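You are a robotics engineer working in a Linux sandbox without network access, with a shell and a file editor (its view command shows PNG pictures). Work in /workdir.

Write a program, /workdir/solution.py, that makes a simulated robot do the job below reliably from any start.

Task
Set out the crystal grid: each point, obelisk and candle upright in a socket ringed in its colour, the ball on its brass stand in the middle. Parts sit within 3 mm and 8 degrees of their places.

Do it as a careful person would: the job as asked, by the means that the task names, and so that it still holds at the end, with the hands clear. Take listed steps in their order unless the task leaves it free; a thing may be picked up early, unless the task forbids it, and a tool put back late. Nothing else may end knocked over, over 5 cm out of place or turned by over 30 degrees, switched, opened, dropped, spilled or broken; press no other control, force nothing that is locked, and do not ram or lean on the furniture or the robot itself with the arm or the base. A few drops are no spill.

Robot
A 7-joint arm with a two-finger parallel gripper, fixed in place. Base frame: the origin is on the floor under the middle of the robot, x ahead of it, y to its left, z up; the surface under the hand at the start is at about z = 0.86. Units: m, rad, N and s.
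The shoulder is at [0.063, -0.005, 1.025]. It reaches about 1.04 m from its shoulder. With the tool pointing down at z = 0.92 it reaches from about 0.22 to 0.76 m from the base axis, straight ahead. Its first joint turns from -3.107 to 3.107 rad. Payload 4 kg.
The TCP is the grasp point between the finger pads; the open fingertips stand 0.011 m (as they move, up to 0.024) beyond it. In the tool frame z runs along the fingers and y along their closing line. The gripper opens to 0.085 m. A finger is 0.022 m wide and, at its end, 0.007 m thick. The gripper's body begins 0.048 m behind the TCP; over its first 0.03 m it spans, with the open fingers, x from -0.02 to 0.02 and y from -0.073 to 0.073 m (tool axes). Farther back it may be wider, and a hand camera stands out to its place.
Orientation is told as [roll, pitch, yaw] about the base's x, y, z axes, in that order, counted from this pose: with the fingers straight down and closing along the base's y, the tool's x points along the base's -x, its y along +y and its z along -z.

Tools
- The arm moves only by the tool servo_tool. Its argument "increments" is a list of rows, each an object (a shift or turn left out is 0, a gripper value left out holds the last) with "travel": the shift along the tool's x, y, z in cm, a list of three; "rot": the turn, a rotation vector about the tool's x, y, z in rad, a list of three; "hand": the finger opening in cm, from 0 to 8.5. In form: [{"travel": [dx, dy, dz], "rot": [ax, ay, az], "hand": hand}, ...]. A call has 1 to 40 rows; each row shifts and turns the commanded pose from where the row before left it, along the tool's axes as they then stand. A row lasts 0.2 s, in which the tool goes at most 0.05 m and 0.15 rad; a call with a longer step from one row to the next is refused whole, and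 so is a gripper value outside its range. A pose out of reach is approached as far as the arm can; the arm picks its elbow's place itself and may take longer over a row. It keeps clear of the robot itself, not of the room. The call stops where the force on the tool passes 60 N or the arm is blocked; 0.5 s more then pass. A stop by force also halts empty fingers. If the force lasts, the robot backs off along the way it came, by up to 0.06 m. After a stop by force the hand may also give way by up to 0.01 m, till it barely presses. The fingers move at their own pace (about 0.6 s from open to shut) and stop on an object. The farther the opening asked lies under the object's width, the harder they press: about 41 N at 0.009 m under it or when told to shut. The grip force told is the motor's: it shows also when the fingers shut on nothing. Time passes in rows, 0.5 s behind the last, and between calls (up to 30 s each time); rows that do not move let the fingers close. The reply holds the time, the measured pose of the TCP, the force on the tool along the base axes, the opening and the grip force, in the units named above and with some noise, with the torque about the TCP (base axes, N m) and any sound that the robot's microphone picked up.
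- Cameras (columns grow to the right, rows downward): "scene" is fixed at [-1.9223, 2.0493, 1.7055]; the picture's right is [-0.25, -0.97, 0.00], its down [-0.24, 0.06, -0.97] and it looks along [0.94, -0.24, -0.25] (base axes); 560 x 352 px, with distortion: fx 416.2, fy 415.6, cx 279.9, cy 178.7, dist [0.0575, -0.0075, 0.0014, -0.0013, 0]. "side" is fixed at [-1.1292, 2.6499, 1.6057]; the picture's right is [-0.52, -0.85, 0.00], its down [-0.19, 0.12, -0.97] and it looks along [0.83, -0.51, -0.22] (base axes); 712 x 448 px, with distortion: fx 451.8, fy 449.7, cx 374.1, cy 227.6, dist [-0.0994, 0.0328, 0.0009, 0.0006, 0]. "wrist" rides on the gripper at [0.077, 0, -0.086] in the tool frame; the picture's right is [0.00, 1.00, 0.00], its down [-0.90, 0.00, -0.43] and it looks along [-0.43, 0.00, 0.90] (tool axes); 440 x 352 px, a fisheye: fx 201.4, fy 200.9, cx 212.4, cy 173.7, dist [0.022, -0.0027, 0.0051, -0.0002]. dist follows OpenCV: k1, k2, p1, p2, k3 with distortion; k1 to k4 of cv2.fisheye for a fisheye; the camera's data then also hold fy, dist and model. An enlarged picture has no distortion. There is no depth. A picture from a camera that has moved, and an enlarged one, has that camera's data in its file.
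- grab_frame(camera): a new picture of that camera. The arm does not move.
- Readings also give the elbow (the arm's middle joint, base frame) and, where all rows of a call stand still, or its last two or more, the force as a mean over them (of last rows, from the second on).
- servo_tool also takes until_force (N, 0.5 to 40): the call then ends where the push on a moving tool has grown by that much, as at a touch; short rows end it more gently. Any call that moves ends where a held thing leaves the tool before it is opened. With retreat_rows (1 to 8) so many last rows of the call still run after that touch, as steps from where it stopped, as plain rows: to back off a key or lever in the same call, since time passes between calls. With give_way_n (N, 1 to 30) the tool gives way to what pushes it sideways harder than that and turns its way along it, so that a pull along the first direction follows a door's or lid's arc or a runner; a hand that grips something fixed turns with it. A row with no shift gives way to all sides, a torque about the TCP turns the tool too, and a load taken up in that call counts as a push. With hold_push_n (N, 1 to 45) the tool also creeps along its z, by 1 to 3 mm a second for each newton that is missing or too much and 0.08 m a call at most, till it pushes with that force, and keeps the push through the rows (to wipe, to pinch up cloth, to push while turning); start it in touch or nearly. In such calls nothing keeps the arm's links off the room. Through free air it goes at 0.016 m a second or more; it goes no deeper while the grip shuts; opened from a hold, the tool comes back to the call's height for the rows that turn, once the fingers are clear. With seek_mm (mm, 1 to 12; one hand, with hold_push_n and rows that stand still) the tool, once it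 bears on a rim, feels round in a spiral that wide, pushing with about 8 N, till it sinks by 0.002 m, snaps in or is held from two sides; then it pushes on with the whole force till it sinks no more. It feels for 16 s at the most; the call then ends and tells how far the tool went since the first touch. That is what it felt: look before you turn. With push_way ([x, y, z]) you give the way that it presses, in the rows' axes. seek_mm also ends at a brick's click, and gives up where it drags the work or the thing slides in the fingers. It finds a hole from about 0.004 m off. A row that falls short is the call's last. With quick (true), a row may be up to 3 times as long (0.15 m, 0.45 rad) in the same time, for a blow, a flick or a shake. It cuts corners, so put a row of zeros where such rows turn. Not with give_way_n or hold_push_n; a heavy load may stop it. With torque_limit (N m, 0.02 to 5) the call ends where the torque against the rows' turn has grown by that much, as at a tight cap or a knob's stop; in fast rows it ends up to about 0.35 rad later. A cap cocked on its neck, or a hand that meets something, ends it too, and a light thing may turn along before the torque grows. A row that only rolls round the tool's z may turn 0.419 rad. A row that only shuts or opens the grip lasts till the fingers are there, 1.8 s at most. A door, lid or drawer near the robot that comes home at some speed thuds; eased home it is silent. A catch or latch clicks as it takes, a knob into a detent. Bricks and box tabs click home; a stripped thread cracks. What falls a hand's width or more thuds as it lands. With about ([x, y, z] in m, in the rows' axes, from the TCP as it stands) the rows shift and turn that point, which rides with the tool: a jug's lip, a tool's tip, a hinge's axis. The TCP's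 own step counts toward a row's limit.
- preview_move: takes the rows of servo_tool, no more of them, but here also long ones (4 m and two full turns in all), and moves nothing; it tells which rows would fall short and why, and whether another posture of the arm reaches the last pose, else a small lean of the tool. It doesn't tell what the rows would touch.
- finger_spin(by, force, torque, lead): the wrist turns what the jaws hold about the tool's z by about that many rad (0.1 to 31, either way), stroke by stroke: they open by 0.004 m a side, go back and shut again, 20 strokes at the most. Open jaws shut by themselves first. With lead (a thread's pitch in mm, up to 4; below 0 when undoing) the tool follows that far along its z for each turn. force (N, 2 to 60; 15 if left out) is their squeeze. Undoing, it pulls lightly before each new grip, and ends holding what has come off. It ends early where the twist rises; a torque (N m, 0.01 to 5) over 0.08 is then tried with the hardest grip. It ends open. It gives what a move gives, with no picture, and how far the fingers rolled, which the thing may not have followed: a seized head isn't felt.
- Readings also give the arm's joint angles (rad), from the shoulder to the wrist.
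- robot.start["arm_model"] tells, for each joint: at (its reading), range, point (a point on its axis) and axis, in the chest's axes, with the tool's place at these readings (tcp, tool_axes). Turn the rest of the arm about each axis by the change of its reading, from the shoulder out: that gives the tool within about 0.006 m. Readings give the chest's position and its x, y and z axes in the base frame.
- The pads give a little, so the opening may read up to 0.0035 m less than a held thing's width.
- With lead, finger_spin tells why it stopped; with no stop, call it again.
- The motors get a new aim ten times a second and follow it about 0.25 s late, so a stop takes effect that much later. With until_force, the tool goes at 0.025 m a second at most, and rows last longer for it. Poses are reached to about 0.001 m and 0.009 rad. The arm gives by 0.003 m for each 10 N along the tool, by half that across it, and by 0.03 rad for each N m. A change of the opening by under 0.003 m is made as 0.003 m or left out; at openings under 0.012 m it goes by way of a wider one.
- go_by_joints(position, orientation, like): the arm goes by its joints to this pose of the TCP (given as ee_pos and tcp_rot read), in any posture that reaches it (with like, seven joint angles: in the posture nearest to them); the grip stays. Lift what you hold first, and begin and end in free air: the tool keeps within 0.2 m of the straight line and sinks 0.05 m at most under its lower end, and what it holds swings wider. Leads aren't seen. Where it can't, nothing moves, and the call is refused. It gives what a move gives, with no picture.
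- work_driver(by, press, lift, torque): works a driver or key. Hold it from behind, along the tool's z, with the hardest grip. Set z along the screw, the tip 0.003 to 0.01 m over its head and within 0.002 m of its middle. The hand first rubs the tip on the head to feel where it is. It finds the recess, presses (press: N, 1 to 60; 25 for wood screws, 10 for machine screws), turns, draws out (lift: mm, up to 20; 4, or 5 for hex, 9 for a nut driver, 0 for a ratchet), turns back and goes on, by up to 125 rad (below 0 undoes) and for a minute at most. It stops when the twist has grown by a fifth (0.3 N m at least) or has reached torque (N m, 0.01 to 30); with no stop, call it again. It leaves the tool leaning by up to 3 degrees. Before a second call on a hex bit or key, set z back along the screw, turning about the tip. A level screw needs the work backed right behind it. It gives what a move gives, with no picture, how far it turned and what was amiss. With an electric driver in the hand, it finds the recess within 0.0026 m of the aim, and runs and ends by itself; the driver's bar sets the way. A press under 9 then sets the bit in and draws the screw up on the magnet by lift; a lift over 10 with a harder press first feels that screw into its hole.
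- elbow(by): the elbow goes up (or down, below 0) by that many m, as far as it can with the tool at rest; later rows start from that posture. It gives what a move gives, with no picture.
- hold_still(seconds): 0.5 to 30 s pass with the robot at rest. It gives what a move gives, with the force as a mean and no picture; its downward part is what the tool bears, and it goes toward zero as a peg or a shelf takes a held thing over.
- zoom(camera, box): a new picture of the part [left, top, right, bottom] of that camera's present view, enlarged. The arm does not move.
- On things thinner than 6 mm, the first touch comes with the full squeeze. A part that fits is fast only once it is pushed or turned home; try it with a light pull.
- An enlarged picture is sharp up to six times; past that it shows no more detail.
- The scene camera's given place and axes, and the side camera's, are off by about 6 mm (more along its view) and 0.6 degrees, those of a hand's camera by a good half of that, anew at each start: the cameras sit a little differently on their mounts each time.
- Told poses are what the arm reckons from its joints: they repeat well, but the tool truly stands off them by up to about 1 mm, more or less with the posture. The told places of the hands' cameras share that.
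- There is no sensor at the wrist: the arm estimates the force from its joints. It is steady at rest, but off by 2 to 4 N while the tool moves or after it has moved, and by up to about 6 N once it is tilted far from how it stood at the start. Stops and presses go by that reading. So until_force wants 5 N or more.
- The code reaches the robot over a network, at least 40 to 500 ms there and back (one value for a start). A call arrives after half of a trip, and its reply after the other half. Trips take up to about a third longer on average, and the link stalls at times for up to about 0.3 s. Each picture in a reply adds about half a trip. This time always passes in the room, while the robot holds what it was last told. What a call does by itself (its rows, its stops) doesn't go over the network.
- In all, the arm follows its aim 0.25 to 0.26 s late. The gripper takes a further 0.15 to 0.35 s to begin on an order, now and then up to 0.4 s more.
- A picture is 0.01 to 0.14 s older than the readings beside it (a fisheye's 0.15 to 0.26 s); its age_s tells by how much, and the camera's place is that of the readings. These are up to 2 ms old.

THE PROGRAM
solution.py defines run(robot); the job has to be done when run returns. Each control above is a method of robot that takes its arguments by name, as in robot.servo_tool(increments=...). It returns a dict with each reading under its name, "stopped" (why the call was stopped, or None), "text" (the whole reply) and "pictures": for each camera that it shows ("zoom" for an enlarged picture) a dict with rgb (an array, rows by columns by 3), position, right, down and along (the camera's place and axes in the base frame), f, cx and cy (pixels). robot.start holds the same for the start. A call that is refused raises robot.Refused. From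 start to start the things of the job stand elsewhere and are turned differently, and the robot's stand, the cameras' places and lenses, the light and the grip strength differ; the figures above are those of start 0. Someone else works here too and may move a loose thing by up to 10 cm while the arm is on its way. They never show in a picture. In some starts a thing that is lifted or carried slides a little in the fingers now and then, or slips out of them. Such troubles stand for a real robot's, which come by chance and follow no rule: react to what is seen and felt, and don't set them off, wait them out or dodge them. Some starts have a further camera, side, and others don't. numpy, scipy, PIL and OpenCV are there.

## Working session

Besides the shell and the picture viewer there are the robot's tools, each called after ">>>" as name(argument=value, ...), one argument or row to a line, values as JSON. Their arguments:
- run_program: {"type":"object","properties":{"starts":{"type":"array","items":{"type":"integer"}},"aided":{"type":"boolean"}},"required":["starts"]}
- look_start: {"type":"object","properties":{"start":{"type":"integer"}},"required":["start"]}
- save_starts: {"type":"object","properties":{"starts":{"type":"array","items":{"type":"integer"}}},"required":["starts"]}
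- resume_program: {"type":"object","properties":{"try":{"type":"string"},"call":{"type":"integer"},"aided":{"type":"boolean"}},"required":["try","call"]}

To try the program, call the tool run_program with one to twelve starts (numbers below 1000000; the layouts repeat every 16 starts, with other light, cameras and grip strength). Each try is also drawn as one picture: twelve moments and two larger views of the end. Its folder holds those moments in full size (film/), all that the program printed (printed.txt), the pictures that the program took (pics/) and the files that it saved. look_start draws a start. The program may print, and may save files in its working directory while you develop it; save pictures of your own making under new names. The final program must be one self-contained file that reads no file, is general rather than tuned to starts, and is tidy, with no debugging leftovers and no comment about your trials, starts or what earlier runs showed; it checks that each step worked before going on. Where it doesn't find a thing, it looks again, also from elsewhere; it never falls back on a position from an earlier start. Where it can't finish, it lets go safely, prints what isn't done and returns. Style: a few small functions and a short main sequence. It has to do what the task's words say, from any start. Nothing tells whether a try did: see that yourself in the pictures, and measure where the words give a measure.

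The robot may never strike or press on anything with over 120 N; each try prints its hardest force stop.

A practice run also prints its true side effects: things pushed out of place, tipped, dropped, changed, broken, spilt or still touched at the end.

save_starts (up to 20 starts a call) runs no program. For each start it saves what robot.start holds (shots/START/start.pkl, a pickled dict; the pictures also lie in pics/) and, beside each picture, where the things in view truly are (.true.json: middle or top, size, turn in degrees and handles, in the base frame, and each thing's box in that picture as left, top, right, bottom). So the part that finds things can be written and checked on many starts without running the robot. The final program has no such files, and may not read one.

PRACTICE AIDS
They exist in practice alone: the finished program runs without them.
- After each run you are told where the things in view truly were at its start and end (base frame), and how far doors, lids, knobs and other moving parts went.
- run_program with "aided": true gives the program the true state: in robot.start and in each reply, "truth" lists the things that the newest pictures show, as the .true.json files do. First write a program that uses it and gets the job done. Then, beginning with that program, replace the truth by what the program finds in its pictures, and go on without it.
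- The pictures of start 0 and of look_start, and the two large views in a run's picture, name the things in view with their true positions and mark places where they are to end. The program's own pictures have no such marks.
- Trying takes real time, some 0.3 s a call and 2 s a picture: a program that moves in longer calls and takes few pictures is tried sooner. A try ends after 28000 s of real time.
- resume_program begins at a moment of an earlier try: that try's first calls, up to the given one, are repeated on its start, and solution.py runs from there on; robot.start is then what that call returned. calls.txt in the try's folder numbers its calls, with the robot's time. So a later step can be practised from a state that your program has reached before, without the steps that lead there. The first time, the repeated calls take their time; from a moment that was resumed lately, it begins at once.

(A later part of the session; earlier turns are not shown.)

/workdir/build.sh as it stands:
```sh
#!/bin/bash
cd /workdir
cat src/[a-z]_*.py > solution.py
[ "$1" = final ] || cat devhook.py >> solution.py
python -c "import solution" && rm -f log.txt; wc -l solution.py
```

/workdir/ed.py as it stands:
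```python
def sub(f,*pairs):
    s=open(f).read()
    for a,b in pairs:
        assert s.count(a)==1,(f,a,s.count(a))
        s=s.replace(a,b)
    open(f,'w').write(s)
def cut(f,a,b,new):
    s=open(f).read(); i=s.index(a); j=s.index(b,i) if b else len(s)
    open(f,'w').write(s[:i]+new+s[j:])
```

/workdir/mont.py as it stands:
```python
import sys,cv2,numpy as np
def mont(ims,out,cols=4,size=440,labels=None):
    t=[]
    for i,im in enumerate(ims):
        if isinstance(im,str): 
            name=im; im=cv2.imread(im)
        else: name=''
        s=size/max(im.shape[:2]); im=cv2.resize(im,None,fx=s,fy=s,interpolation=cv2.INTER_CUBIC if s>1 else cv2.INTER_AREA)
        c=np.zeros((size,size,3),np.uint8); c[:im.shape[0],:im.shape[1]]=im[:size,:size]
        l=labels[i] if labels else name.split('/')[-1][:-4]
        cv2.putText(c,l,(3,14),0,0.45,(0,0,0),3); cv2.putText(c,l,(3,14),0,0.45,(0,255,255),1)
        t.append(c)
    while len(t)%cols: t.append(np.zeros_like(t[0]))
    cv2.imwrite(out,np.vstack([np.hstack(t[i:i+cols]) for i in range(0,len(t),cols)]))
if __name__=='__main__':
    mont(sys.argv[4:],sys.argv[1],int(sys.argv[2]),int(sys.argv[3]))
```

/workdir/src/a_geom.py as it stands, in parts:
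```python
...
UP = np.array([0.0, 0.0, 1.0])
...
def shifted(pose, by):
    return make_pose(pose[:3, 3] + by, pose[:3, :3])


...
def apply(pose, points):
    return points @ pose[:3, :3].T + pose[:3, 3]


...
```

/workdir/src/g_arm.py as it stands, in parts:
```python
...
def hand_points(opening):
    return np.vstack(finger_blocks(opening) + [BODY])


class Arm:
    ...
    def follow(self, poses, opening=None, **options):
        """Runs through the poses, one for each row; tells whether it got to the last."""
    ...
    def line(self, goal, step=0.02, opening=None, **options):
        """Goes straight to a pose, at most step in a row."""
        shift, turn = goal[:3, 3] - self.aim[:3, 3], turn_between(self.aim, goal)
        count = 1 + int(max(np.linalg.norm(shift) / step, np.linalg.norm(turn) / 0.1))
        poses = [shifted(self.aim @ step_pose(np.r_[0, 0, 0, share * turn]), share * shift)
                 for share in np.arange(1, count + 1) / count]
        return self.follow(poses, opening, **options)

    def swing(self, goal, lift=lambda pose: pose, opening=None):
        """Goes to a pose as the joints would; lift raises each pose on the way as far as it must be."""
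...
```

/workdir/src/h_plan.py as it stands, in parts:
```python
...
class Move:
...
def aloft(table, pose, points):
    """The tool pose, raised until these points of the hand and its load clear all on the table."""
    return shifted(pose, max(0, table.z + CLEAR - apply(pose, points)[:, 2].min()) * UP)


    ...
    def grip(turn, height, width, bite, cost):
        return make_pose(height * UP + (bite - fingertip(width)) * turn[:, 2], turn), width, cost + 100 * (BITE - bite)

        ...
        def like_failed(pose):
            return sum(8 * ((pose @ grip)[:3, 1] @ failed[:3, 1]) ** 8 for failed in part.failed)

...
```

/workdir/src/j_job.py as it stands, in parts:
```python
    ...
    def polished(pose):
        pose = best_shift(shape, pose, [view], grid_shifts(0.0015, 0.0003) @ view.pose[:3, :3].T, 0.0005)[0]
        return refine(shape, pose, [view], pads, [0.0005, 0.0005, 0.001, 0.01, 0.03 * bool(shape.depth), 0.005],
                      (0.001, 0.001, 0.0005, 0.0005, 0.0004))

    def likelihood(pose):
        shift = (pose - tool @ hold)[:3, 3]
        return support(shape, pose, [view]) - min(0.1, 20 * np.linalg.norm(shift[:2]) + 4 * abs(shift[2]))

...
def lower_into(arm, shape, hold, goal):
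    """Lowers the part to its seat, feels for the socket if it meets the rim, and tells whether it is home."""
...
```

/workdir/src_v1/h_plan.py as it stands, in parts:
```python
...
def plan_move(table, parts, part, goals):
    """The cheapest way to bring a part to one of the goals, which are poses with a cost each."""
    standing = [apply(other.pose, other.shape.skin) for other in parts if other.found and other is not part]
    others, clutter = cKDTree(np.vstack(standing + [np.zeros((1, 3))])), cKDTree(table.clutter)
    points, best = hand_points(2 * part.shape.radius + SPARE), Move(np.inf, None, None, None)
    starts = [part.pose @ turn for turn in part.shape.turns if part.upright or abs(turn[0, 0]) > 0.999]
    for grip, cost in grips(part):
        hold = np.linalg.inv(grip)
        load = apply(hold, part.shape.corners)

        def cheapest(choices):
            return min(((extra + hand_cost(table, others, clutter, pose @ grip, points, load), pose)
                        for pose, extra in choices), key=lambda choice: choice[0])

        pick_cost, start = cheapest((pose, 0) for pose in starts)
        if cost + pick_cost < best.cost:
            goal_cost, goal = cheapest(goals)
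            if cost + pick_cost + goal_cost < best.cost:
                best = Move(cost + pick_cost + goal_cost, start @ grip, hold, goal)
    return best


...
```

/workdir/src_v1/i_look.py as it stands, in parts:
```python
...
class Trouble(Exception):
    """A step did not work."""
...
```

```bash
cd /workdir && cat src/h_plan.py src/i_look.py
```

```text
# ---------------------------------------------------------------- choosing a grip

CLEAR = 0.105  # the height over the table at which the hand and its load travel
SPARE = 0.018  # how much wider than a part the fingers open
BITE = 0.010   # how far the fingertips reach past a part's axis


@dataclass
class Move:
    cost: float
    width: float = None       # the part's width between the fingers
    start: np.ndarray = None  # the part's pose before the move
    hold: np.ndarray = None   # its pose in the tool's axes
    goal: np.ndarray = None   # its pose after the move

    def tool_for(self, pose):
        """The tool's pose that puts the held part at that pose."""
        return pose @ np.linalg.inv(self.hold)


def aloft(table, pose, points):
    """The tool pose, raised until these points of the hand and its load clear all on the table."""
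    return shifted(pose, max(0, table.z + CLEAR - apply(pose, points)[:, 2].min()) * UP)


def hand_cost(table, skins, clutter, pose, points, load):
    """The cost of lowering the hand to a pose: strain, and nearness to parts, clutter and walls."""
    cost = strain(pose) + strain(aloft(table, pose, np.vstack([points, load])))
    points = apply(pose, points)
    if cost == np.inf or (points[:, 2] - table.ground(points)).min() < 0.001:
        return np.inf
    to_parts = skins.query(points, distance_upper_bound=0.03)[0]
    to_clutter = clutter.query(points, distance_upper_bound=0.03)[0]
    to_wall = table.read(table.room, points).min()
    return (cost + 30 * np.exp(-to_parts.min() / 0.004) + 5 * np.log1p(0.3 * np.exp(-to_clutter / 0.005).sum())
            + 60 * max(0, 0.015 - to_wall))


def grips(part):
    """Ways to hold a part, as (the tool's pose in the part's axes, width between the fingers, cost)."""
    shape = part.shape

    def grip(turn, height, width, bite, cost):
        return make_pose(height * UP + (bite - fingertip(width)) * turn[:, 2], turn), width, cost + 100 * (BITE - bite)

    def low_bite(lean):
        """The bite that keeps fingers with that lean just off the surface on which the part lies."""
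        return min(BITE, (shape.width / 2 - 0.002 - PAD * abs(np.sin(lean))) / abs(np.cos(lean)))

    if part.upright:
        return [grip(tool_turn(np.pi / 2, tilt),
                     np.clip(shape.depth + 0.005 + BITE * np.cos(tilt) + PAD * abs(np.sin(tilt)), *shape.hold),
                     shape.width, BITE, 3 * abs(tilt))
                for tilt in np.radians([0, 10, 20, 27, 34, 41, 48, -10, -20, -30])]
    by_sides = [grip(tool_turn(0, side * tilt), shape.middle, 2 * shape.radius if shape is POINT else shape.width,
                     low_bite(tilt - np.pi / 2), 0)
                for tilt in np.radians([30, 40, 50, 60, 90, 115, 135]) for side in (-1, 1)]
    by_ends = [grip(rot_z(lean) @ np.array([[0, 0, 1], [side, 0, 0], [0, side, 0]]), shape.height / 2, shape.height,
                    low_bite(lean), 3)
               for lean in np.radians([-30, -15, 0, 15, 30]) for side in (-1, 1)]
    return by_sides + by_ends


def plan_move(table, others, part, goals):
    """The cheapest way to bring a part to one of the goals, which are poses with a cost each."""
    skins = cKDTree(np.vstack([apply(other.pose, other.shape.skin) for other in others] + [np.zeros((1, 3))]))
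    itself = cKDTree(apply(part.pose, part.shape.skin)[:, :2]).query(table.clutter[:, :2])[0] < 0.006
    clutter, best = cKDTree(table.clutter[~itself]), Move(np.inf)
    for grip, width, cost in grips(part):
        hold, points = np.linalg.inv(grip), hand_points(width + SPARE)
        load = apply(hold, part.shape.corners)

        def cheapest(choices):
            return min(((extra + hand_cost(table, skins, clutter, pose @ grip, points, load), pose)
                        for pose, extra in choices), key=lambda choice: choice[0])

        def like_failed(pose):
            return sum(8 * ((pose @ grip)[:3, 1] @ failed[:3, 1]) ** 8 for failed in part.failed)

        start_cost, start = cheapest((part.pose @ turn, like_failed(part.pose @ turn)) for turn in part.shape.turns)
        if cost + start_cost < best.cost:
            goal_cost, goal = cheapest(goals)
            if cost + start_cost + goal_cost < best.cost:
                best = Move(cost + start_cost + goal_cost, width, start, hold, goal)
    return best


def free_spots(table, others):
    """Three places on the table within easy reach that have room round them, with a cost for each."""
    things = np.vstack([table.clutter, apply(table.board, ring(BOARD_RADIUS, 60))]
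                       + [apply(other.pose, other.shape.corners) for other in others])
    room = np.minimum(cKDTree(things[:, :2]).query(table.cells[..., :2])[0], table.inside)
    room[table.ground(table.cells) > table.z] = -1
    reach = np.linalg.norm((table.cells - SHOULDER)[..., :2], axis=2)
    away = np.linalg.norm(table.cells - table.board[:3, 3], axis=2)
    worth = np.minimum(room, 0.09) - 0.3 * np.maximum(abs(reach - 0.57) - 0.1, 0) - 0.03 * away
    for _ in range(3):
        best = np.unravel_index(worth.argmax(), worth.shape)
        yield table.cells[best], 400 * max(0, 0.05 - room[best])
        worth[np.linalg.norm(table.cells - table.cells[best], axis=2) < 0.1] = -np.inf


def best_move(table, parts, part):
    """An upright part goes to its socket; a fallen one is stood up, or else laid where that can be done."""
    shape, others = part.shape, [other for other in parts if other.found and other is not part]
    if part.upright:
        return plan_move(table, others, part, [(table.board @ part.socket @ turn, 0) for turn in shape.turns])
    spots, headings = list(free_spots(table, others)), np.arange(16) * np.pi / 8
    standing = [(shape.resting(spot, heading), cost) for spot, cost in spots for heading in headings]
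    move, lying = plan_move(table, others, part, standing), []
    if move.cost < 8:
        return move
    for spot, cost in spots:
        for pose in (shape.resting(spot, heading, shape.falls[0]) for heading in headings[::2]):
            then = plan_move(table, others, replace(part, pose=pose, failed=[]), standing).cost
            lying += [(pose @ turn, 3 + cost + then) for turn in shape.turns if then < np.inf]
    return plan_move(table, others, part, standing + lying)


# ---------------------------------------------------------------- looking

TABLE_HEIGHT = 0.86
WIDE_BOXES = ([20, 10, 230, 205], [107, 0, 317, 205], [195, 10, 405, 205])


def lookout(towards, turn=0.0, tilt=0.1):
    """A pose high over the table, from which the hand camera sees most of it."""
    return make_pose(SHOULDER + rot_z(towards) @ [0.45, 0, 0.125], tool_turn(towards + turn, tilt))


def viewpoint(arm, home, target, head, tilt, height, allowed=lambda pose: True):
    """A pose with the camera that high over the target, drawn toward home as far as need be."""
    turn = tool_turn(head, tilt)
    ray = turn @ [-0.15, 0, 1]
    wanted = target + ray * height / ray[2] - turn @ arm.mount[:3, 3]
    for share in np.linspace(0, 1, 41):
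        pose = make_pose(wanted + share * (home[:3, 3] - wanted) * [1, 1, 0], turn)
        if strain(pose) < np.inf and allowed(pose):
            return pose
    return home


def find_board(arm, towards):
    """The rough pose of the board."""
    for turn, tilt in ((0, 0.1), (0.9, 0.35), (-0.9, 0.35), (0, 0.4), (0, -0.2)):
        arm.swing(lookout(towards, turn, tilt), opening=WIDE_OPEN)
        fits = []
        for view in map(arm.zoom, WIDE_BOXES):
            board, fit = fit_board(view, spot_board(view, TABLE_HEIGHT + BOARD_THICKNESS))
            fits.append((fit * view.shows(view.project(apply(board, SOCKETS))).mean(), board))
        fit, board = max(fits, key=lambda found: found[0])
        if fit > 0.35:
            return board
    raise Trouble("the board is not to be seen")


def study_board(arm, parts, board):
    """Calibrates the camera on the rings, gives the parts their sockets and returns the board's pose."""
    centre, views = board[:3, 3], []
    for turn, tilt, height in ((0, 0.45, 0.22), (-1.3, 0, 0.29), (-2.5, -0.35, 0.25), (2.5, 0, 0.19), (1.3, 0.2, 0.2)):
        arm.swing(viewpoint(arm, lookout(bearing(centre)), centre, bearing(centre) + turn, tilt, height))
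        views.append(arm.look_at(centre, 75))
    board, arm.correction = calibrate(views, board)
    for view in views:
        view.pose = view.told @ arm.correction
    if np.median([fit_board(view, board, 0.001)[1] for view in views]) < 0.5:
        raise Trouble("the views of the board do not agree")
    assign_sockets(parts, board, views)
    return board


def travel(arm, table, goal, load=np.zeros((0, 3)), opening=None):
    """Goes up, across at a safe height and stops over the goal."""
    points = np.vstack([hand_points(arm.opening), load])
    if abs(arm.joints[0] - posture(arm.pose)[0]) > 0.8 and not len(load):
        home = lookout(bearing(table.board[:3, 3]))
        arm.line(aloft(table, arm.aim, points))
        arm.swing(home, lambda pose: aloft(table, pose, points))
        arm.jump(home)
    high = aloft(table, arm.aim, points)
    if high[2, 3] > arm.aim[2, 3] + 0.003 and not arm.line(high):
        raise Trouble(f"stopped on the way up: {arm.stopped}")
    if not arm.swing(aloft(table, goal, points), lambda pose: aloft(table, pose, points), opening):
        raise Trouble(f"stopped on the way: {arm.stopped}")


def scan(arm, table, targets, height=0.30, half=100):
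    """A view of each of the targets from above."""
    home, views = lookout(bearing(table.board[:3, 3])), []
    for target in targets:
        tilt = np.interp(np.linalg.norm((target - SHOULDER)[:2]), [0.35, 0.9], [0.0, 0.4])
        over = viewpoint(arm, home, target, bearing(target), tilt, height,
                         lambda pose: table.read(table.room, apply(pose, BODY)).min() > 0.02)
        travel(arm, table, over, opening=WIDE_OPEN)
        views.append(arm.look_at(target, half))
    return views


def spread_over(table, pitch, shift=0.0):
    """Places on a grid over the reachable part of the table, row by row."""
    towards, targets = rot_z(bearing(table.board[:3, 3])), []
    for row in range(-4, 5):
        for column in np.arange(-4, 5)[::1 if row % 2 else -1]:
            place = table.board[:3, 3] + towards @ [pitch * (column + shift), pitch * (row + shift), -BOARD_THICKNESS]
            if (table.read(table.inside, place) > -0.03 and np.linalg.norm(place - table.board[:3, 3]) < 0.5
                    and np.linalg.norm((place - SHOULDER)[:2]) < 0.9):
                targets.append(place)
    return targets


def find_parts(table, parts, views, centre, reach):
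    """Looks in the views for the missing parts: first for upright ones, then for fallen ones too."""
    places, found = table.busy_places(views, centre, reach), []
    for falls, least in ((lambda shape: [0.0], 0.55), (lambda shape: shape.falls, 0.36)):
        found += [(score, part, pose)
                  for score, part, pose in sightings([p for p in parts if not p.found], views, places, falls)
                  if abs(apply(pose, part.shape.corners)[:, 2].min()
                         - table.ground(apply(pose, part.shape.middle * UP))) < 0.005]
        take_sightings(parts, found, least)


def find_leaning(table, parts, part, views, centre):
    """Looks in the views for a part that leans on something, lies on it or has sunk into a socket."""
    places = table.busy_places(views, centre, 0.1)
    falls = [0.0] if part.shape is BALL else np.arange(0, 2.2, 0.3)
    places = np.vstack([places + rise * UP for rise in (-0.006, 0.002)])
    take_sightings(parts, sightings([part], views, places, lambda shape: falls, True), 0.45)


def survey(arm, parts):
    """Finds the board, maps the table and finds the parts on it."""
    board = study_board(arm, parts, find_board(arm, bearing(arm.pose[:3, 3])))
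    arm.swing(lookout(bearing(board[:3, 3])), opening=WIDE_OPEN)
    wide = [arm.zoom(box) for box in WIDE_BOXES]
    table = Table(board, wide)
    views = scan(arm, table, spread_over(table, 0.14))
    table = Table(board, wide + views)
    find_parts(table, parts, views, board[:3, 3], 0.6)
    table.map_clutter(views, parts)
    return table


def search(arm, table, parts, part):
    """Looks for a missing part round where it was last seen, and then all over the table."""
    if part.pose is not None:
        centre = np.r_[part.centre[:2], table.z]
        views = scan(arm, table, centre + ring(0.07, 5, phase=len(part.not_at)))
        find_parts(table, parts, views, centre, 0.2)
        if not part.found:
            find_leaning(table, parts, part, views, centre)
    if not part.found:
        find_parts(table, parts, scan(arm, table, spread_over(table, 0.14, 0.5)), table.board[:3, 3], 0.7)
    if not part.found:
        raise Stuck("it is not to be seen")


def hide_parts(view, parts):
    for part in parts:
        if part.found:
            view.hide(apply(part.pose, part.shape.corners))


def move_board(table, parts, board):
    table.board = board
    for part in parts:
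        if part.placed:
            part.pose = board @ part.socket


def follow_board(view, table, parts, reach):
    """Takes the board's pose from a view, which leaves the parts hidden in it; the board can slide."""
    hide_parts(view, parts)
    board, fit = fit_board(view, table.board, reach)
    table.board_lost = fit < 0.5
    if table.board_lost:
        raise Trouble("the board is not where it was")
    move_board(table, parts, board)


def find_board_again(arm, table, parts):
    """Finds a board that has been moved; the colours of the rings tell which way round it is."""
    towards = bearing(table.board[:3, 3])
    travel(arm, table, lookout(towards))
    board = find_board(arm, towards)
    views = scan(arm, table, board[:3, 3] + ring(0.04, 3))
    board = fit_board(views[0], board)[0]
    ways = [board @ make_pose(np.zeros(3), rot_z(turn * np.pi / 3)) for turn in range(6)]
    move_board(table, parts, min(ways, key=lambda way: sum(
        colour_gap(ring_colour(way, part.socket[:3, 3], views), part.ring_colour) for part in parts[:-1])))
    table.board_lost = False


def is_seated(part, views):
    """Whether the views show the part upright in its place."""
    pose = refine(part.shape, part.pose, views, part.pose, [0.001, 0.001, 0, 0.01, 0.01, 0.02], (0.0015, 0.001, 0.0005))
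    return (support(part.shape, pose, views) > (0.6 if len(views) == 1 else 0.42)
            and np.linalg.norm(pose[:3, 3] - part.pose[:3, 3]) < 0.003 and pose[2, 2] > np.cos(np.radians(6)))


def look_at_grid(view, table, parts):
    """Takes the board's pose from a view and readies the view for fitting the parts in the sockets."""
    fingers = view.hidden
    follow_board(view, table, parts, 0.008)
    view.hidden, view.floor = fingers, table.board[2, 3]
    return view


def check_grid(arm, table, parts):
    """Looks at the board from three sides, and marks as missing what does not sit in its place."""
    views = [look_at_grid(view, table, parts) for view in scan(arm, table, table.board[:3, 3] + ring(0.05, 3), 0.27)]
    stand, ball = parts[-2:]
    for part in reversed(parts):
        if part.placed and not (part is stand and ball.placed):
            part.placed = part.found = is_seated(part, views)
```

```bash
cd /workdir && cat src/j_job.py; cat ed.py sm.py lg.sh show.py
```

```text
# ---------------------------------------------------------------- moving a part

def choose_move(table, parts, part, daring):
    move = best_move(table, parts, part)
    if move.cost > daring:
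        raise Stuck("there is no safe way to take it")
    return move


def close_look(arm, table, part, move):
    """Measures the part from just over it, and makes sure that it still is there."""
    pick = move.tool_for(move.start)
    travel(arm, table, shifted(pick, -0.09 * pick[:3, 2]), opening=min(move.width + 0.03, WIDE_OPEN))
    view = arm.look_at(part.centre, 36 if part.upright else 48)
    pose, fit = settle(part.shape, part.pose, [view], 0.008)
    part.found = merit(part, fit, colour_of(part.shape, pose, [view])) > 0.42
    if not part.found:
        part.not_at.append(part.centre)
        raise Trouble("it is not where it was")
    part.pose = pose


def pick_up(arm, table, part, move):
    """Takes the part, and corrects the move's hold for where the tool really stands."""
    pick = move.tool_for(move.start)
    travel(arm, table, pick, opening=move.width + SPARE)
    reached = arm.line(pick, until_force=10) or arm.is_at(pick, 0.003)
    if reached:
        arm.grip(0)
    if not (reached and arm.holding and abs(arm.opening - move.width) < 0.007):
        part.found = False
        part.failed.append(pick)
        raise Trouble("the grip missed it" if reached else "the fingers met something")
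    off = np.linalg.inv(arm.pose) @ pick
    move.hold = step_pose(np.r_[off[0, 3], 0, off[2, 3], 0, turn_between(arm.pose, pick)[1], 0]) @ move.hold


def measure_hold(view, tool, shape, hold):
    """The part's pose in the fingers.  It may have slid, most likely straight down, and swung."""
    view, pads = copy(view), tool @ make_pose([0, 0, fingertip(shape.width) - BITE])
    view.hidden = np.zeros_like(view.hidden)

    def polished(pose):
        pose = best_shift(shape, pose, [view], grid_shifts(0.0015, 0.0003) @ view.pose[:3, :3].T, 0.0005)[0]
        return refine(shape, pose, [view], pads, [0.0005, 0.0005, 0.001, 0.01, 0.03 * bool(shape.depth), 0.005],
                      (0.001, 0.001, 0.0005, 0.0005, 0.0004))

    def likelihood(pose):
        shift = (pose - tool @ hold)[:3, 3]
        return support(shape, pose, [view]) - min(0.1, 20 * np.linalg.norm(shift[:2]) + 4 * abs(shift[2]))

    slides = 0.001 * np.mgrid[-7:8, -0.6:0.7:0.6, -8:21].reshape(3, -1).T @ tool[:3, :3].T
    swung = [best_shift(shape, pads @ make_pose(np.zeros(3), rot_y(swing)) @ np.linalg.inv(pads) @ tool @ hold,
                        [view], slides, 0.001) for swing in (np.linspace(-0.4, 0.4, 17) if shape.depth else [0])]
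    starts = [shifted(tool @ hold, -drop * UP) for drop in np.arange(0, 0.02, 0.002)]
    starts += [pose for pose, _ in sorted(swung, key=lambda fit: -fit[1])[:6]]
    pose = max(map(polished, starts), key=likelihood)
    if support(shape, pose, [view]) < 0.35:
        raise Trouble("it sits askew in the fingers")
    return np.linalg.inv(tool) @ pose


def lower_into(arm, shape, hold, goal):
    """Lowers the part to its seat, feels for the socket if it meets the rim, and tells whether it is home."""
    seat, lag = goal @ np.linalg.inv(hold), np.zeros(3)
    for height in (0.006, 0.003):
        arm.line(shifted(seat, (shape.depth + height) * UP - lag), until_force=13)
        lag = ((arm.pose - arm.aim) @ hold)[:3, 3] * [1, 1, 0]
    if arm.holding:
        arm.line(shifted(seat, -0.007 * UP - lag), 0.0015, until_force=13 if shape.depth else 7)
    if arm.holding and shape.depth and arm.pose[2, 3] > seat[2, 3] + 0.004:
        arm.follow([arm.aim] * 2, hold_push_n=12, seek_mm=3, push_way=list(-UP @ arm.aim[:3, :3]))
    if not arm.holding:
        raise Trouble("it slipped out of the fingers")
    return abs(arm.pose[2, 3] - seat[2, 3]) < 0.003


def let_go(arm, table, spare=SPARE):
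    arm.grip(arm.opening + spare)
    arm.line(aloft(table, arm.aim, hand_points(arm.opening)))


def insert(arm, table, parts, part, move):
    """Carries the held part to its socket, puts it in and makes sure that it sits there."""
    shape, part.socket = part.shape, np.linalg.inv(table.board) @ move.goal
    travel(arm, table, move.tool_for(move.goal), apply(move.hold, shape.corners))
    part.pose = arm.pose @ move.hold
    follow_board(arm.look_at(table.board[:3, 3], 100), table, parts, 0.012)
    for _ in range(4):
        hover = move.tool_for(shifted(table.board @ part.socket, (shape.depth + 0.012) * UP))
        if not arm.line(hover, until_force=10) and arm.holding:
            arm.line(shifted(arm.aim, 0.008 * UP))
        if not arm.holding:
            raise Trouble("it slipped out of the fingers")
        view = arm.look_at(apply(arm.pose @ move.hold, 0.016 * UP), 56)
        move.hold = measure_hold(view, arm.pose, shape, move.hold)
        part.pose = arm.pose @ move.hold
        follow_board(view, table, parts, 0.006)
        if lower_into(arm, shape, move.hold, table.board @ part.socket):
            break
    else:
        raise Trouble("it does not go in")
    part.pose, part.placed = table.board @ part.socket, True
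    let_go(arm, table, 0.012)
    if not is_seated(part, [look_at_grid(arm.look_at(part.centre, 56), table, parts)]):
        check_grid(arm, table, parts)


def set_down(arm, table, part, move, goal):
    """Carries the held part to a pose on the table and lets go once it bears there."""
    seat = move.tool_for(goal)
    travel(arm, table, seat, apply(move.hold, part.shape.corners))
    if arm.line(shifted(seat, 0.008 * UP), until_force=10):
        arm.line(shifted(seat, -0.012 * UP), 0.001, until_force=6)
    part.pose = arm.pose @ move.hold
    part.found = arm.holding and arm.is_at(seat, 0.005)
    if part.found:
        part.pose = goal
    let_go(arm, table)


def advance(arm, table, parts, part, daring):
    """Takes a part one step on: into its socket if it stands, and else onto its foot."""
    if table.board_lost:
        find_board_again(arm, table, parts)
    if not part.found:
        search(arm, table, parts, part)
    close_look(arm, table, part, choose_move(table, parts, part, daring))
    move = choose_move(table, parts, part, daring + 2)
    pick_up(arm, table, part, move)
    try:
        if part.upright:
            insert(arm, table, parts, part, move)
        else:
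            set_down(arm, table, part, move, move.goal)
    except Trouble:
        if arm.holding:
            set_down(arm, table, part, move, move.start)
        elif not part.placed:
            part.pose, part.found = arm.pose @ move.hold, False
        raise


def free_hand(arm):
    """Lowers whatever the fingers still hold until it bears, and opens them."""
    if arm.holding:
        arm.line(shifted(arm.aim, -0.15 * UP), 0.004, until_force=8)
        arm.grip(arm.opening + SPARE)


def place(arm, table, parts, part, daring):
    """Gives a part several tries at getting to its place, by moves that cost no more than daring."""
    part.not_at, part.failed = [], []
    for _ in range(7):
        if part.placed:
            return
        try:
            advance(arm, table, parts, part, daring)
        except Trouble as trouble:
            print(f"{part.name}: {trouble}")
            free_hand(arm)
            if isinstance(trouble, Stuck):
                return


def set_out(arm, table, parts):
    """Places the parts, checks them all, and goes back to those that were hemmed in or are not right."""
    stand, ball = parts[-2:]
    for daring in (15, 25, 35):
        for part in parts:
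            if part is not ball or stand.placed:
                place(arm, table, parts, part, daring)
        try:
            check_grid(arm, table, parts)
        except Trouble:
            find_board_again(arm, table, parts)
            check_grid(arm, table, parts)
        if all(part.placed for part in parts):
            break
    travel(arm, table, lookout(bearing(table.board[:3, 3])))


def run(robot):
    arm, parts = Arm(robot), list_parts()
    try:
        arm.jump(lookout(bearing(arm.pose[:3, 3])))
        try:
            table = survey(arm, parts)
        except Trouble:
            table = survey(arm, parts)
        set_out(arm, table, parts)
    except Trouble as trouble:
        print(f"Stopped: {trouble}")
    left = [part.name for part in parts if not part.placed]
    print("Not in place: " + ", ".join(left) if left else "The crystal grid is set out.")
def sub(f,*pairs):
    s=open(f).read()
    for a,b in pairs:
        assert s.count(a)==1,(f,a,s.count(a))
        s=s.replace(a,b)
    open(f,'w').write(s)
def cut(f,a,b,new):
    s=open(f).read(); i=s.index(a); j=s.index(b,i) if b else len(s)
    open(f,'w').write(s[:i]+new+s[j:])
import re,sys,glob
for f in sorted(sum((glob.glob(f'runs/{a}*/log.txt') for a in sys.argv[1:]),[])):
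    L=open(f).read().split('\n'); n=0; out=[]; part=''; mins={}
    def mn(k,v): mins[k]=min(mins.get(k,9),v)
    for i,l in enumerate(L):
        l=re.sub(' +',' ',l)
        m=re.match(r' #(\d+)',l)
        if m: n=int(m.group(1))
        if l.startswith('> advance:'): part=l[10:14]
        if 'seek_mm' in l: out.append(f'#{n} {part} seek '+(re.search(r'touch: (\[.*?\])',L[i+1]) or [0,'?'])[1])
        if l.startswith('! TROUBLE') and not L[i-1].startswith('! TROUBLE'): out.append(f'#{n} {part} '+l[10:90])
        if 'SLID' in l: out.append(f'#{n} '+l[20:])
        if 'leant' in l or 'sound' in l: out.append(f'#{n} '+l[5:110])
        if 'Traceback' in l: out.append('CRASH')
        if l.startswith('< lower_into') and 'False' in l: out.append(f'#{n} '+l[2:])
        if l.startswith('< is_seated'):
            m=re.search(r'(True|False) n(\d) ([\d.-]+)',l); mn('seat'+m[2],float(m[3]))
            if m[1]=='False': out.append(f'#{n} '+l[2:])
        if l.startswith('< close_look'): mn('close',float(re.search(r'merit ([\d.]+)',l)[1]))
        if l.startswith('< measure_hold'): mn('hold',max(map(float,re.search(r'fit ([\d.-]+) ([\d.-]+)',l).groups())))
        if l.startswith(' board d'): mn('board',float(l.split()[-1]))
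        if l.startswith('< choose_move'):
            c=float(re.search(r'cost ([\d.]+)',l)[1])
            if c>8 and L[i+1].startswith('> pick'): out.append(f'#{n} {part} '+l[19:].split(' q[')[0])
        if l.startswith(' sight'):
            if n>100 or 'MISS' in l or '0.55' not in l[:12]: out.append(f'#{n}'+(l if len(l)<130 else ' '+';'.join(x for x in l.split(';') if 'MISS' in x)))
            for v in re.findall(r'\] ([\d.]+)',l): mn('sight',float(v))
    print(f[5:-8],mins); [print('    ',o) for o in out]
#!/bin/bash
# lg.sh run from to : log lines between call numbers
awk -v a=$2 -v b=$3 '{ if (match($0,/#[0-9]+/)) n=substr($0,RSTART+1,RLENGTH-1)+0; if (n>=a && n<=b) print }' runs/$1/log.txt | grep -v "^> [^a]" | sed -e "s/  */ /g; s/{'until_force': \([0-9]*\)}/uf\1/; s/{'camera': 'wrist', 'box':/box/; s/stopped in row/row/" | cut -c1-${4:-190}
from dev import *
def recs(run):
    R=pickle.load(open(f'runs/{run}/rec.pkl','rb'))
    for x in R:
        if x['pic']['rgb'].ndim<3: x['pic']['rgb']=cv2.imdecode(x['pic']['rgb'],1)
    return R
def state(run):
    d,ps,corr=pickle.load(open(f'runs/{run}/state.pkl','rb')); T=Table.__new__(Table); T.__dict__=d; parts=list_parts()
    for p,(a,b,c) in zip(parts,ps): p.pose,p.found,p.socket=a,b,c
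    return T,parts
def view_of(x):
    v=View(x['pic'],x['corr'])
    for p in finger_blocks(x['opening']): v.hide(apply(x['tool'],p))
    return v
def img(x,mask=True):
    v=view_of(x); im=np.ascontiguousarray(v.rgb.astype(np.uint8)[...,::-1])
    if mask: cv2.drawContours(im,cv2.findContours(v.hidden.astype(np.uint8),cv2.RETR_LIST,cv2.CHAIN_APPROX_NONE)[0],-1,(0,255,0),1)
    return im
if __name__=='__main__':
    R=recs(sys.argv[1]); key=sys.argv[2]
    if key[0].isdigit(): xs=[x for x in R if str(x['n']) in key.split(',')]
    else: xs=[x for x in R if key in ' '.join(x['ctx'])]
    if len(sys.argv)>5: xs=eval('xs[%s]'%sys.argv[5])
    mont([img(x) for x in xs],'v/m.png',int(sys.argv[3]),int(sys.argv[4]),['%d %s'%(x['n'],x['ctx'][-1] if x['ctx'] else '') for x in xs])
```

```bash
cd /workdir && cat t19.py; ls runs | tail -20; cat dev.py | head -40
```

```text
from show import *
SH={s.name:s for s in (POINT,OBELISK,CANDLE,STAND,BALL)}
rng=np.random.default_rng(0); res={}
for run in sys.argv[1:]:
    for x in recs(run):
        if 'shape' not in x: continue
        sh=SH[x['shape']]; v=view_of(x); v.hidden*=0; t=time.time()
        h=measure_hold(v,x['tool'],sh,x['hold0']); f=support(sh,x['tool']@h,[v]); t=time.time()-t
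        pads=make_pose([0,0,0.013]); d=np.r_[rng.uniform(-.002,.002),0,-rng.uniform(0.001,.012),0,rng.uniform(-.2,.2)*(sh is not BALL),0]
        try: h2=measure_hold(v,x['tool'],sh,pads@step_pose(d)@np.linalg.inv(pads)@x['hold0'])
        except Trouble: h2=h*0
        try: h3=measure_hold(v,x['tool'],sh,np.linalg.inv(x['tool'])@shifted(x['tool']@x['hold0'],-d[2]*UP))
        except Trouble: h3=h*0
        lat=lambda a: 1000*np.linalg.norm((x['tool']@a-x['tool']@h)[:2,3])
        res.setdefault(sh.name,[]).append(np.r_[f,1000*(h-x['hold0'])[:3,3],np.degrees(turn_between(np.linalg.inv(h),np.linalg.inv(x['hold0'])))[:2],lat(h3),lat(h2)])
        if f<.5 or res[sh.name][-1][-2:].max()>1.5: print(run,x['n'],sh.name,res[sh.name][-1].round(2),d.round(3),round(support(sh,x['tool']@h2,[v]),2))
for k,r in res.items(): r=np.array(r); print(k,len(r),'min fit %.2f'%r[:,0].min(),r.mean(0).round(2),r.std(0).round(2))
print(t)
006_start7
007_start1
007_start3
008_start3
009_start0
009_start2
009_start4
009_start5
009_start6
009_start7
010_start5
011_start3
012_start3
013_start4
014_start10
014_start4
014_start5
014_start7
014_start8
014_start9
import glob
for f in sorted(glob.glob('/workdir/src/[a-z]_*.py')):
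    exec(compile(open(f).read(),f,'exec'))
import pickle,time,sys
from mont import mont
np.set_printoptions(precision=4,suppress=True,linewidth=160)
```

```bash
cd /workdir && cat > e1.py <<'EOF'
from ed import *
sub('src/j_job.py',
("""    starts = [shifted(tool @ hold, -drop * UP) for drop in np.arange(0, 0.02, 0.002)]
    starts += [pose for pose, _ in sorted(swung, key=lambda fit: -fit[1])[:6]]
    pose = max(map(polished, starts), key=likelihood)
""",
"""    starts = [shifted(tool @ hold, -drop * UP) for drop in np.arange(0.002, 0.02, 0.002)]
    starts += [pose for pose, _ in sorted(swung, key=lambda fit: -fit[1])[:6]]
    still, slid = polished(tool @ hold), max(map(polished, starts), key=likelihood)
    pose = slid if likelihood(slid) > likelihood(still) + 0.03 else still
"""),
("""    if arm.holding:
        arm.line(shifted(seat, -0.007 * UP - lag), 0.0015, until_force=13 if shape.depth else 7)
    if arm.holding and shape.depth and arm.pose[2, 3] > seat[2, 3] + 0.004:
""",
"""    for force in (13, 13) if shape.depth else (7,):
        if arm.holding and arm.pose[2, 3] > seat[2, 3] + 0.002:
            arm.line(shifted(seat, -0.007 * UP - lag), 0.0015, until_force=force)
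    if arm.holding and shape.depth and arm.pose[2, 3] > seat[2, 3] + 0.004:
"""))
sub('src/i_look.py',("(lambda shape: [0.0], 0.55)","(lambda shape: [0.0], 0.5)"),("(0.6 if len(views) == 1 else 0.42)","(0.6 if len(views) == 1 else 0.35)"))
EOF
python e1.py; python t19.py 014_start4 014_start7 2>&1 | tail -30; for n in 014_start4; do grep -n -A12 "> lower_into" runs/$n/log.txt | head -60 | cut -c1-200; done
```

```text
014_start4 130 point [ 0.75  0.19  0.25 -0.58 -0.18  0.34  0.8   1.51] [ 0.002  0.    -0.01   0.    -0.199  0.   ] 0.77
014_start4 230 candle [ 0.67 -0.04  0.62 -0.01 -0.09  0.04  0.12  4.39] [ 0.002  0.    -0.009  0.     0.06   0.   ] 0.54
014_start4 264 candle [ 0.78  0.8   0.17 -0.53 -0.06 -0.1   0.03 16.28] [ 0.001  0.    -0.007  0.    -0.076  0.   ] 0.78
014_start4 281 stand [ 0.78  0.28 -0.01  0.02  0.01  0.47  0.82  1.52] [-0.     0.    -0.011  0.     0.174  0.   ] 0.75
014_start7 81 point [ 0.74  0.44  0.42 -0.02 -0.1  -0.12  0.24  2.15] [ 0.     0.    -0.005  0.    -0.043  0.   ] 0.76
014_start7 180 point [ 0.76  0.18  0.02 -0.52  0.33  0.17  0.13  2.01] [ 0.001  0.    -0.004  0.    -0.179  0.   ] 0.77
014_start7 279 candle [0.79 0.55 0.49 0.33 0.07 0.29 0.05 3.67] [-0.     0.    -0.008  0.     0.198  0.   ] 0.76
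point 12 min fit 0.72 [ 0.77  0.17  0.15 -0.53  0.11  0.12  0.27  0.79] [0.03 0.16 0.16 0.23 0.22 0.12 0.26 0.71]
obelisk 6 min fit 0.76 [ 0.83  0.17  0.2  -0.6   0.1  -0.03  0.15  0.16] [0.03 0.34 0.14 0.19 0.42 0.17 0.1  0.1 ]
candle 6 min fit 0.67 [0.74 0.25 0.39 0.02 0.   0.22 0.06 4.16] [0.04 0.32 0.17 0.34 0.11 0.18 0.05 5.69]
stand 2 min fit 0.78 [0.78 0.17 0.24 0.17 0.07 0.58 0.71 1.33] [0.   0.11 0.25 0.15 0.06 0.11 0.11 0.19]
ball 2 min fit 0.75 [ 0.75 -0.16  0.06  0.11 -0.    0.    0.17  0.17] [0.   0.49 0.18 0.01 0.   0.   0.02 0.04]
0.11464405059814453
106:> lower_into
107-  #82 t166 servo n1  {'until_force': 13} p [628.5 166.5 930.1] err [-0.34  0.54 -0.65] F [ 1.9 -0.4 -0.4] open 20.0 g 31.7 q1 0.31 
108-  #83 t167 servo n1  {'until_force': 13} p [629.9 165.3 927.3] err [ 0.74  0.08 -0.45] F [ 0.7  0.8 -0.3] open 20.0 g 31.9 q1 0.31 
109-  #84 t170 servo n14  {'until_force': 13} p [629.  166.3 923.9] err [ 0.92  0.62 16.15] F [ 0.2  0.1 -1.6] open 20.0 g 31.6 q1 0.31 stopped in row 12: FORCE
110-  #85 t179 servo n2  {'hold_push_n': 12, 'seek_mm': 3, 'push_way': [np.float64(5.421010862427522e-20), np.float64(0.0009999998333333417), np.float64(0.9999995000000418)]} p [625.9 163.  915.1] err
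111-     TEXT mean force: [0.93, 0.93, 7.0] | the tool went since the first touch: [-0.0029, -0.0031, 0.0001] | stopped in row 2: it sank and bears again, or is held from two sides; the commanded pose
112-< lower_into 0.0s point True foot [-2.14 -2.31  0.35]
113-  #86 t180 servo n1 3.2  p [625.9 162.9 915. ] err [ 0.  -0.1 -0.1] F [ 2.8  1.4 -0.6] open 31.9 g 0.1 q1 0.30 
114-  #87 t182 servo n4   p [625.8 163.  989.5] err [-0.1   0.    0.93] F [ 2.3  0.2 -1.8] open 31.9 g 0.0 q1 0.30 
115-  #88 zoom {'camera': 'wrist', 'box': [159, 109, 271, 221]}
116-  board d[-1.71 -1.8  -0.27] yaw -0.28 fit 0.96
117-> is_seated:amethyst point
118-< is_seated 0.0s amethyst point True n1 0.79 [-0.56 -0.33  0.  ] 0.0
--
145:> lower_into
146-  #99 t207 servo n1  {'until_force': 13} p [596.6 206.5 930.4] err [0.16 0.41 0.02] F [ 2.4  1.1 -0.1] open 20.0 g 31.1 q1 0.49 
147-  #100 t208 servo n1  {'until_force': 13} p [595.9 206.4 927.1] err [-0.28  0.62 -0.28] F [ 1.   0.2 -0.5] open 20.0 g 31.9 q1 0.49 
148-  #101 t212 servo n14  {'until_force': 13} p [595.6 206.1 915.1] err [-1.05  0.46  7.72] F [ 1.1 -0.8  2.2] open 20.0 g 32.0 q1 0.49 stopped in row 14: FORCE
149-< lower_into 0.0s point True foot [-0.73 -0.08  0.72]
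150-  #102 t213 servo n1 3.2  p [595.6 206.  915.1] err [ 0.  -0.1  0. ] F [ 1.4 -0.8  1.9] open 31.9 g 0.0 q1 0.49 
151-  #103 t215 servo n4   p [596.1 205.7 988.9] err [ 0.5  -0.4   0.58] F [ 0.8  2.1 -2.6] open 31.9 g 0.1 q1 0.48 
152-  #104 zoom {'camera': 'wrist', 'box': [159, 111, 271, 223]}
153-  board d[-0.02  0.09  0.07] yaw -0.01 fit 0.95
154-> is_seated:rose quartz point
155-< is_seated 0.0s rose quartz point True n1 0.77 [-0.68 -0.29  0.  ] 0.1
156-< insert 0.3s 
157-< advance 0.5s 
--
182:> lower_into
183-  #115 t237 servo n1  {'until_force': 13} p [546.4 201.3 931.6] err [ 1.07 -0.38  0.77] F [ 1.3  0.8 -2.3] open 20.0 g 31.8 q1 0.41 
184-  #116 t238 servo n1  {'until_force': 13} p [544.9 201.7 927.9] err [ 0.5  -0.32  0.07] F [ 1.9  1.2 -0.5] open 20.0 g 32.4 q1 0.41 
185-  #117 t242 servo n14  {'until_force': 13} p [544.6 201.6 915.4] err [-0.44 -0.42  7.57] F [-0.1  0.5  1. ] open 20.0 g 32.1 q1 0.41 stopped in row 14: FORCE
186-< lower_into 0.0s point True foot [-0.94 -0.09  0.57]
187-  #118 t243 servo n1 3.2  p [544.6 201.6 915.3] err [ 0.   0.  -0.1] F [0.3 0.5 0.8] open 31.9 g 0.1 q1 0.41 
188-  #119 t244 servo n4   p [544.2 201.5 988.6] err [-0.4  -0.1   0.25] F [ 0.9  0.  -3.9] open 31.9 g 0.0 q1 0.41 
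189-  #120 zoom {'camera': 'wrist', 'box': [160, 110, 272, 222]}
190-  board d[0.03 0.2  0.04] yaw -0.04 fit 0.96
191-> is_seated:citrine point
192-< is_seated 0.0s citrine point True n1 0.85 [-0.74 -0.12  0.  ] 0.1
193-< insert 0.3s 
194-< advance 0.5s 
--
219:> lower_into
220-  #131 t270 servo n1  {'until_force': 13} p [522.6 155.1 928. ] err [-0.8   0.41 -1.04] F [ 2.7  1.9 -0.1] open 20.0 g 31.7 q1 0.32 
221-  #132 t271 servo n1  {'until_force': 13} p [524.3 154.4 925.2] err [ 0.11  0.33 -0.84] F [ 3.5  1.  -1. ] open 20.0 g 31.9 q1 0.32 
222-  #133 t273 servo n14  {'until_force': 13} p [524.2 154.7 922.4] err [ 0.95  0.58 16.36] F [2.6 0.3 0.3] open 20.0 g 31.9 q1 0.32 stopped in row 8: FORCE
223-  #134 t277 servo n2  {'hold_push_n': 12, 'seek_mm': 3, 'push_way': [np.float64(0.001999998666666933), np.float64(0.006999928833592392), np.float64(0.9999735001497079)]} p [523.6 153.9 913.5] err 
224-     TEXT mean force: [0.65, -0.1, 6.94] | the tool went since the first touch: [-0.0003, -0.0009, -0.009] | stopped in row 2: it sank and bears again, or is held from two sides; the commanded pos
225-< lower_into 0.0s point True foot [ 0.36 -0.57  0.46]
226-  #135 t278 servo n1 3.2  p [523.6 153.9 913.4] err [ 0.   0.  -0.1] F [ 3.2 -0.4 -0.3] open 31.9 g 0.1 q1 0.32 
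227-  #136 t280 servo n4   p [523.8 154.1 988.5] err [0.2  0.2  0.08] F [0.8 1.8 0. ] open 31.9 g 0.0 q1 0.32 
228-  #137 zoom {'camera': 'wrist', 'box': [159, 111, 271, 223]}
229-  board d[-0.03  0.04 -0.34] yaw 0.11 fit 0.95
230-> is_seated:aventurine point
231-< is_seated 0.0s aventurine point True n1 0.84 [ 0.22 -0.55  0.  ] 0.0
--
258:> lower_into
259-  #148 t304 servo n1  {'until_force': 13} p [552.8 112.  929.9] err [-0.14  0.38 -0.61] F [ 3.  -0.5 -0.1] open 20.0 g 31.3 q1 0.35 
260-  #149 t305 servo n1  {'until_force': 13} p [553.  111.  926.7] err [ 0.14 -0.16 -0.81] F [3.9 0.  0.4] open 20.0 g 32.0 q1 0.35 
261-  #150 t307 servo n14  {'until_force': 13} p [553.2 111.5 923.3] err [ 0.62 -0.2  15.79] F [ 2.8  0.5 -1.7] open 20.0 g 31.9 q1 0.35 stopped in row 9: FORCE
```

```bash
cd /workdir && cat > e1.py <<'EOF'
from ed import *
cut('src/j_job.py','def lower_into','def insert','''def lower_into(arm, shape, hold, goal):
    """Lowers the part to its seat, feels for the socket if it meets the rim, and tells whether it is home."""
    seat, lag = goal @ np.linalg.inv(hold), np.zeros(3)
    for height in (0.006, 0.003):
        arm.line(shifted(seat, (shape.depth + height) * UP - lag), until_force=13)
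        lag = ((arm.pose - arm.aim) @ hold)[:3, 3] * [1, 1, 0]
    for way in ("push", "push", "seek") if shape.depth else ("push", "push"):
        check_holding(arm)
        if way == "push":
            arm.line(shifted(seat, -0.007 * UP - lag), 0.0015, until_force=13 if shape.depth else 7)
        else:
            arm.follow([arm.aim] * 2, hold_push_n=12, seek_mm=3, push_way=list(-UP @ arm.aim[:3, :3]))
        if arm.holding and abs(arm.pose[2, 3] - seat[2, 3]) < 0.003:
            return True
    return False


def let_go(arm, table):
    arm.grip(arm.opening + RELEASE)
    arm.line(aloft(table, arm.aim, hand_points(arm.opening)))


''')
sub('src/j_job.py',("let_go(arm, table, 0.012)","let_go(arm, table)"),
("""        if not arm.holding:
            raise Trouble("it slipped out of the fingers")
        view""","""        check_holding(arm)
        view"""),
("""    for _ in range(4):
        hover""","""    for _ in range(4):
        check_holding(arm)
        hover"""),
("def measure_hold",'''def check_holding(arm):
    if not arm.holding:
        raise Trouble("it slipped out of the fingers")


def measure_hold'''))
sub('src/h_plan.py',("""CLEAR = 0.105  # the height over the table at which the hand and its load travel
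SPARE = 0.018  # how much wider than a part the fingers open
BITE = 0.010   # how far""","""CLEAR = 0.105    # the height over the table at which the hand and its load travel
SPARE = 0.018    # how much wider than a part the fingers open to take it
RELEASE = 0.012  # and to let it go
BITE = 0.010     # how far"""),
("""        hold, points = np.linalg.inv(grip), hand_points(width + SPARE)
        load = apply(hold, part.shape.corners)

        def cheapest(choices):
""","""        hold = np.linalg.inv(grip)
        load = apply(hold, part.shape.corners)

        def cheapest(choices, spare):
            points = hand_points(width + spare)
"""),
("""        start_cost, start = cheapest((part.pose @ turn, like_failed(part.pose @ turn)) for turn in part.shape.turns)
""","""        starts = [(part.pose @ turn, like_failed(part.pose @ turn)) for turn in part.shape.turns]
        start_cost, start = cheapest(starts, SPARE)
"""),("cheapest(goals)","cheapest(goals, RELEASE)"))
sub('src/i_look.py',("""    if high[2, 3] > arm.aim[2, 3] + 0.003 and not arm.line(high):
        raise Trouble(f"stopped on the way up: {arm.stopped}")
    if not arm.swing(aloft(table, goal, points), lambda pose: aloft(table, pose, points), opening):
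        raise Trouble(f"stopped on the way: {arm.stopped}")
""","""    risen = high[2, 3] < arm.aim[2, 3] + 0.003 or arm.line(high)
    if not (risen and arm.swing(aloft(table, goal, points), lambda pose: aloft(table, pose, points), opening)):
        raise Trouble(arm.stopped)
"""))
EOF
python e1.py; ./build.sh
```

```text
1473 solution.py
```

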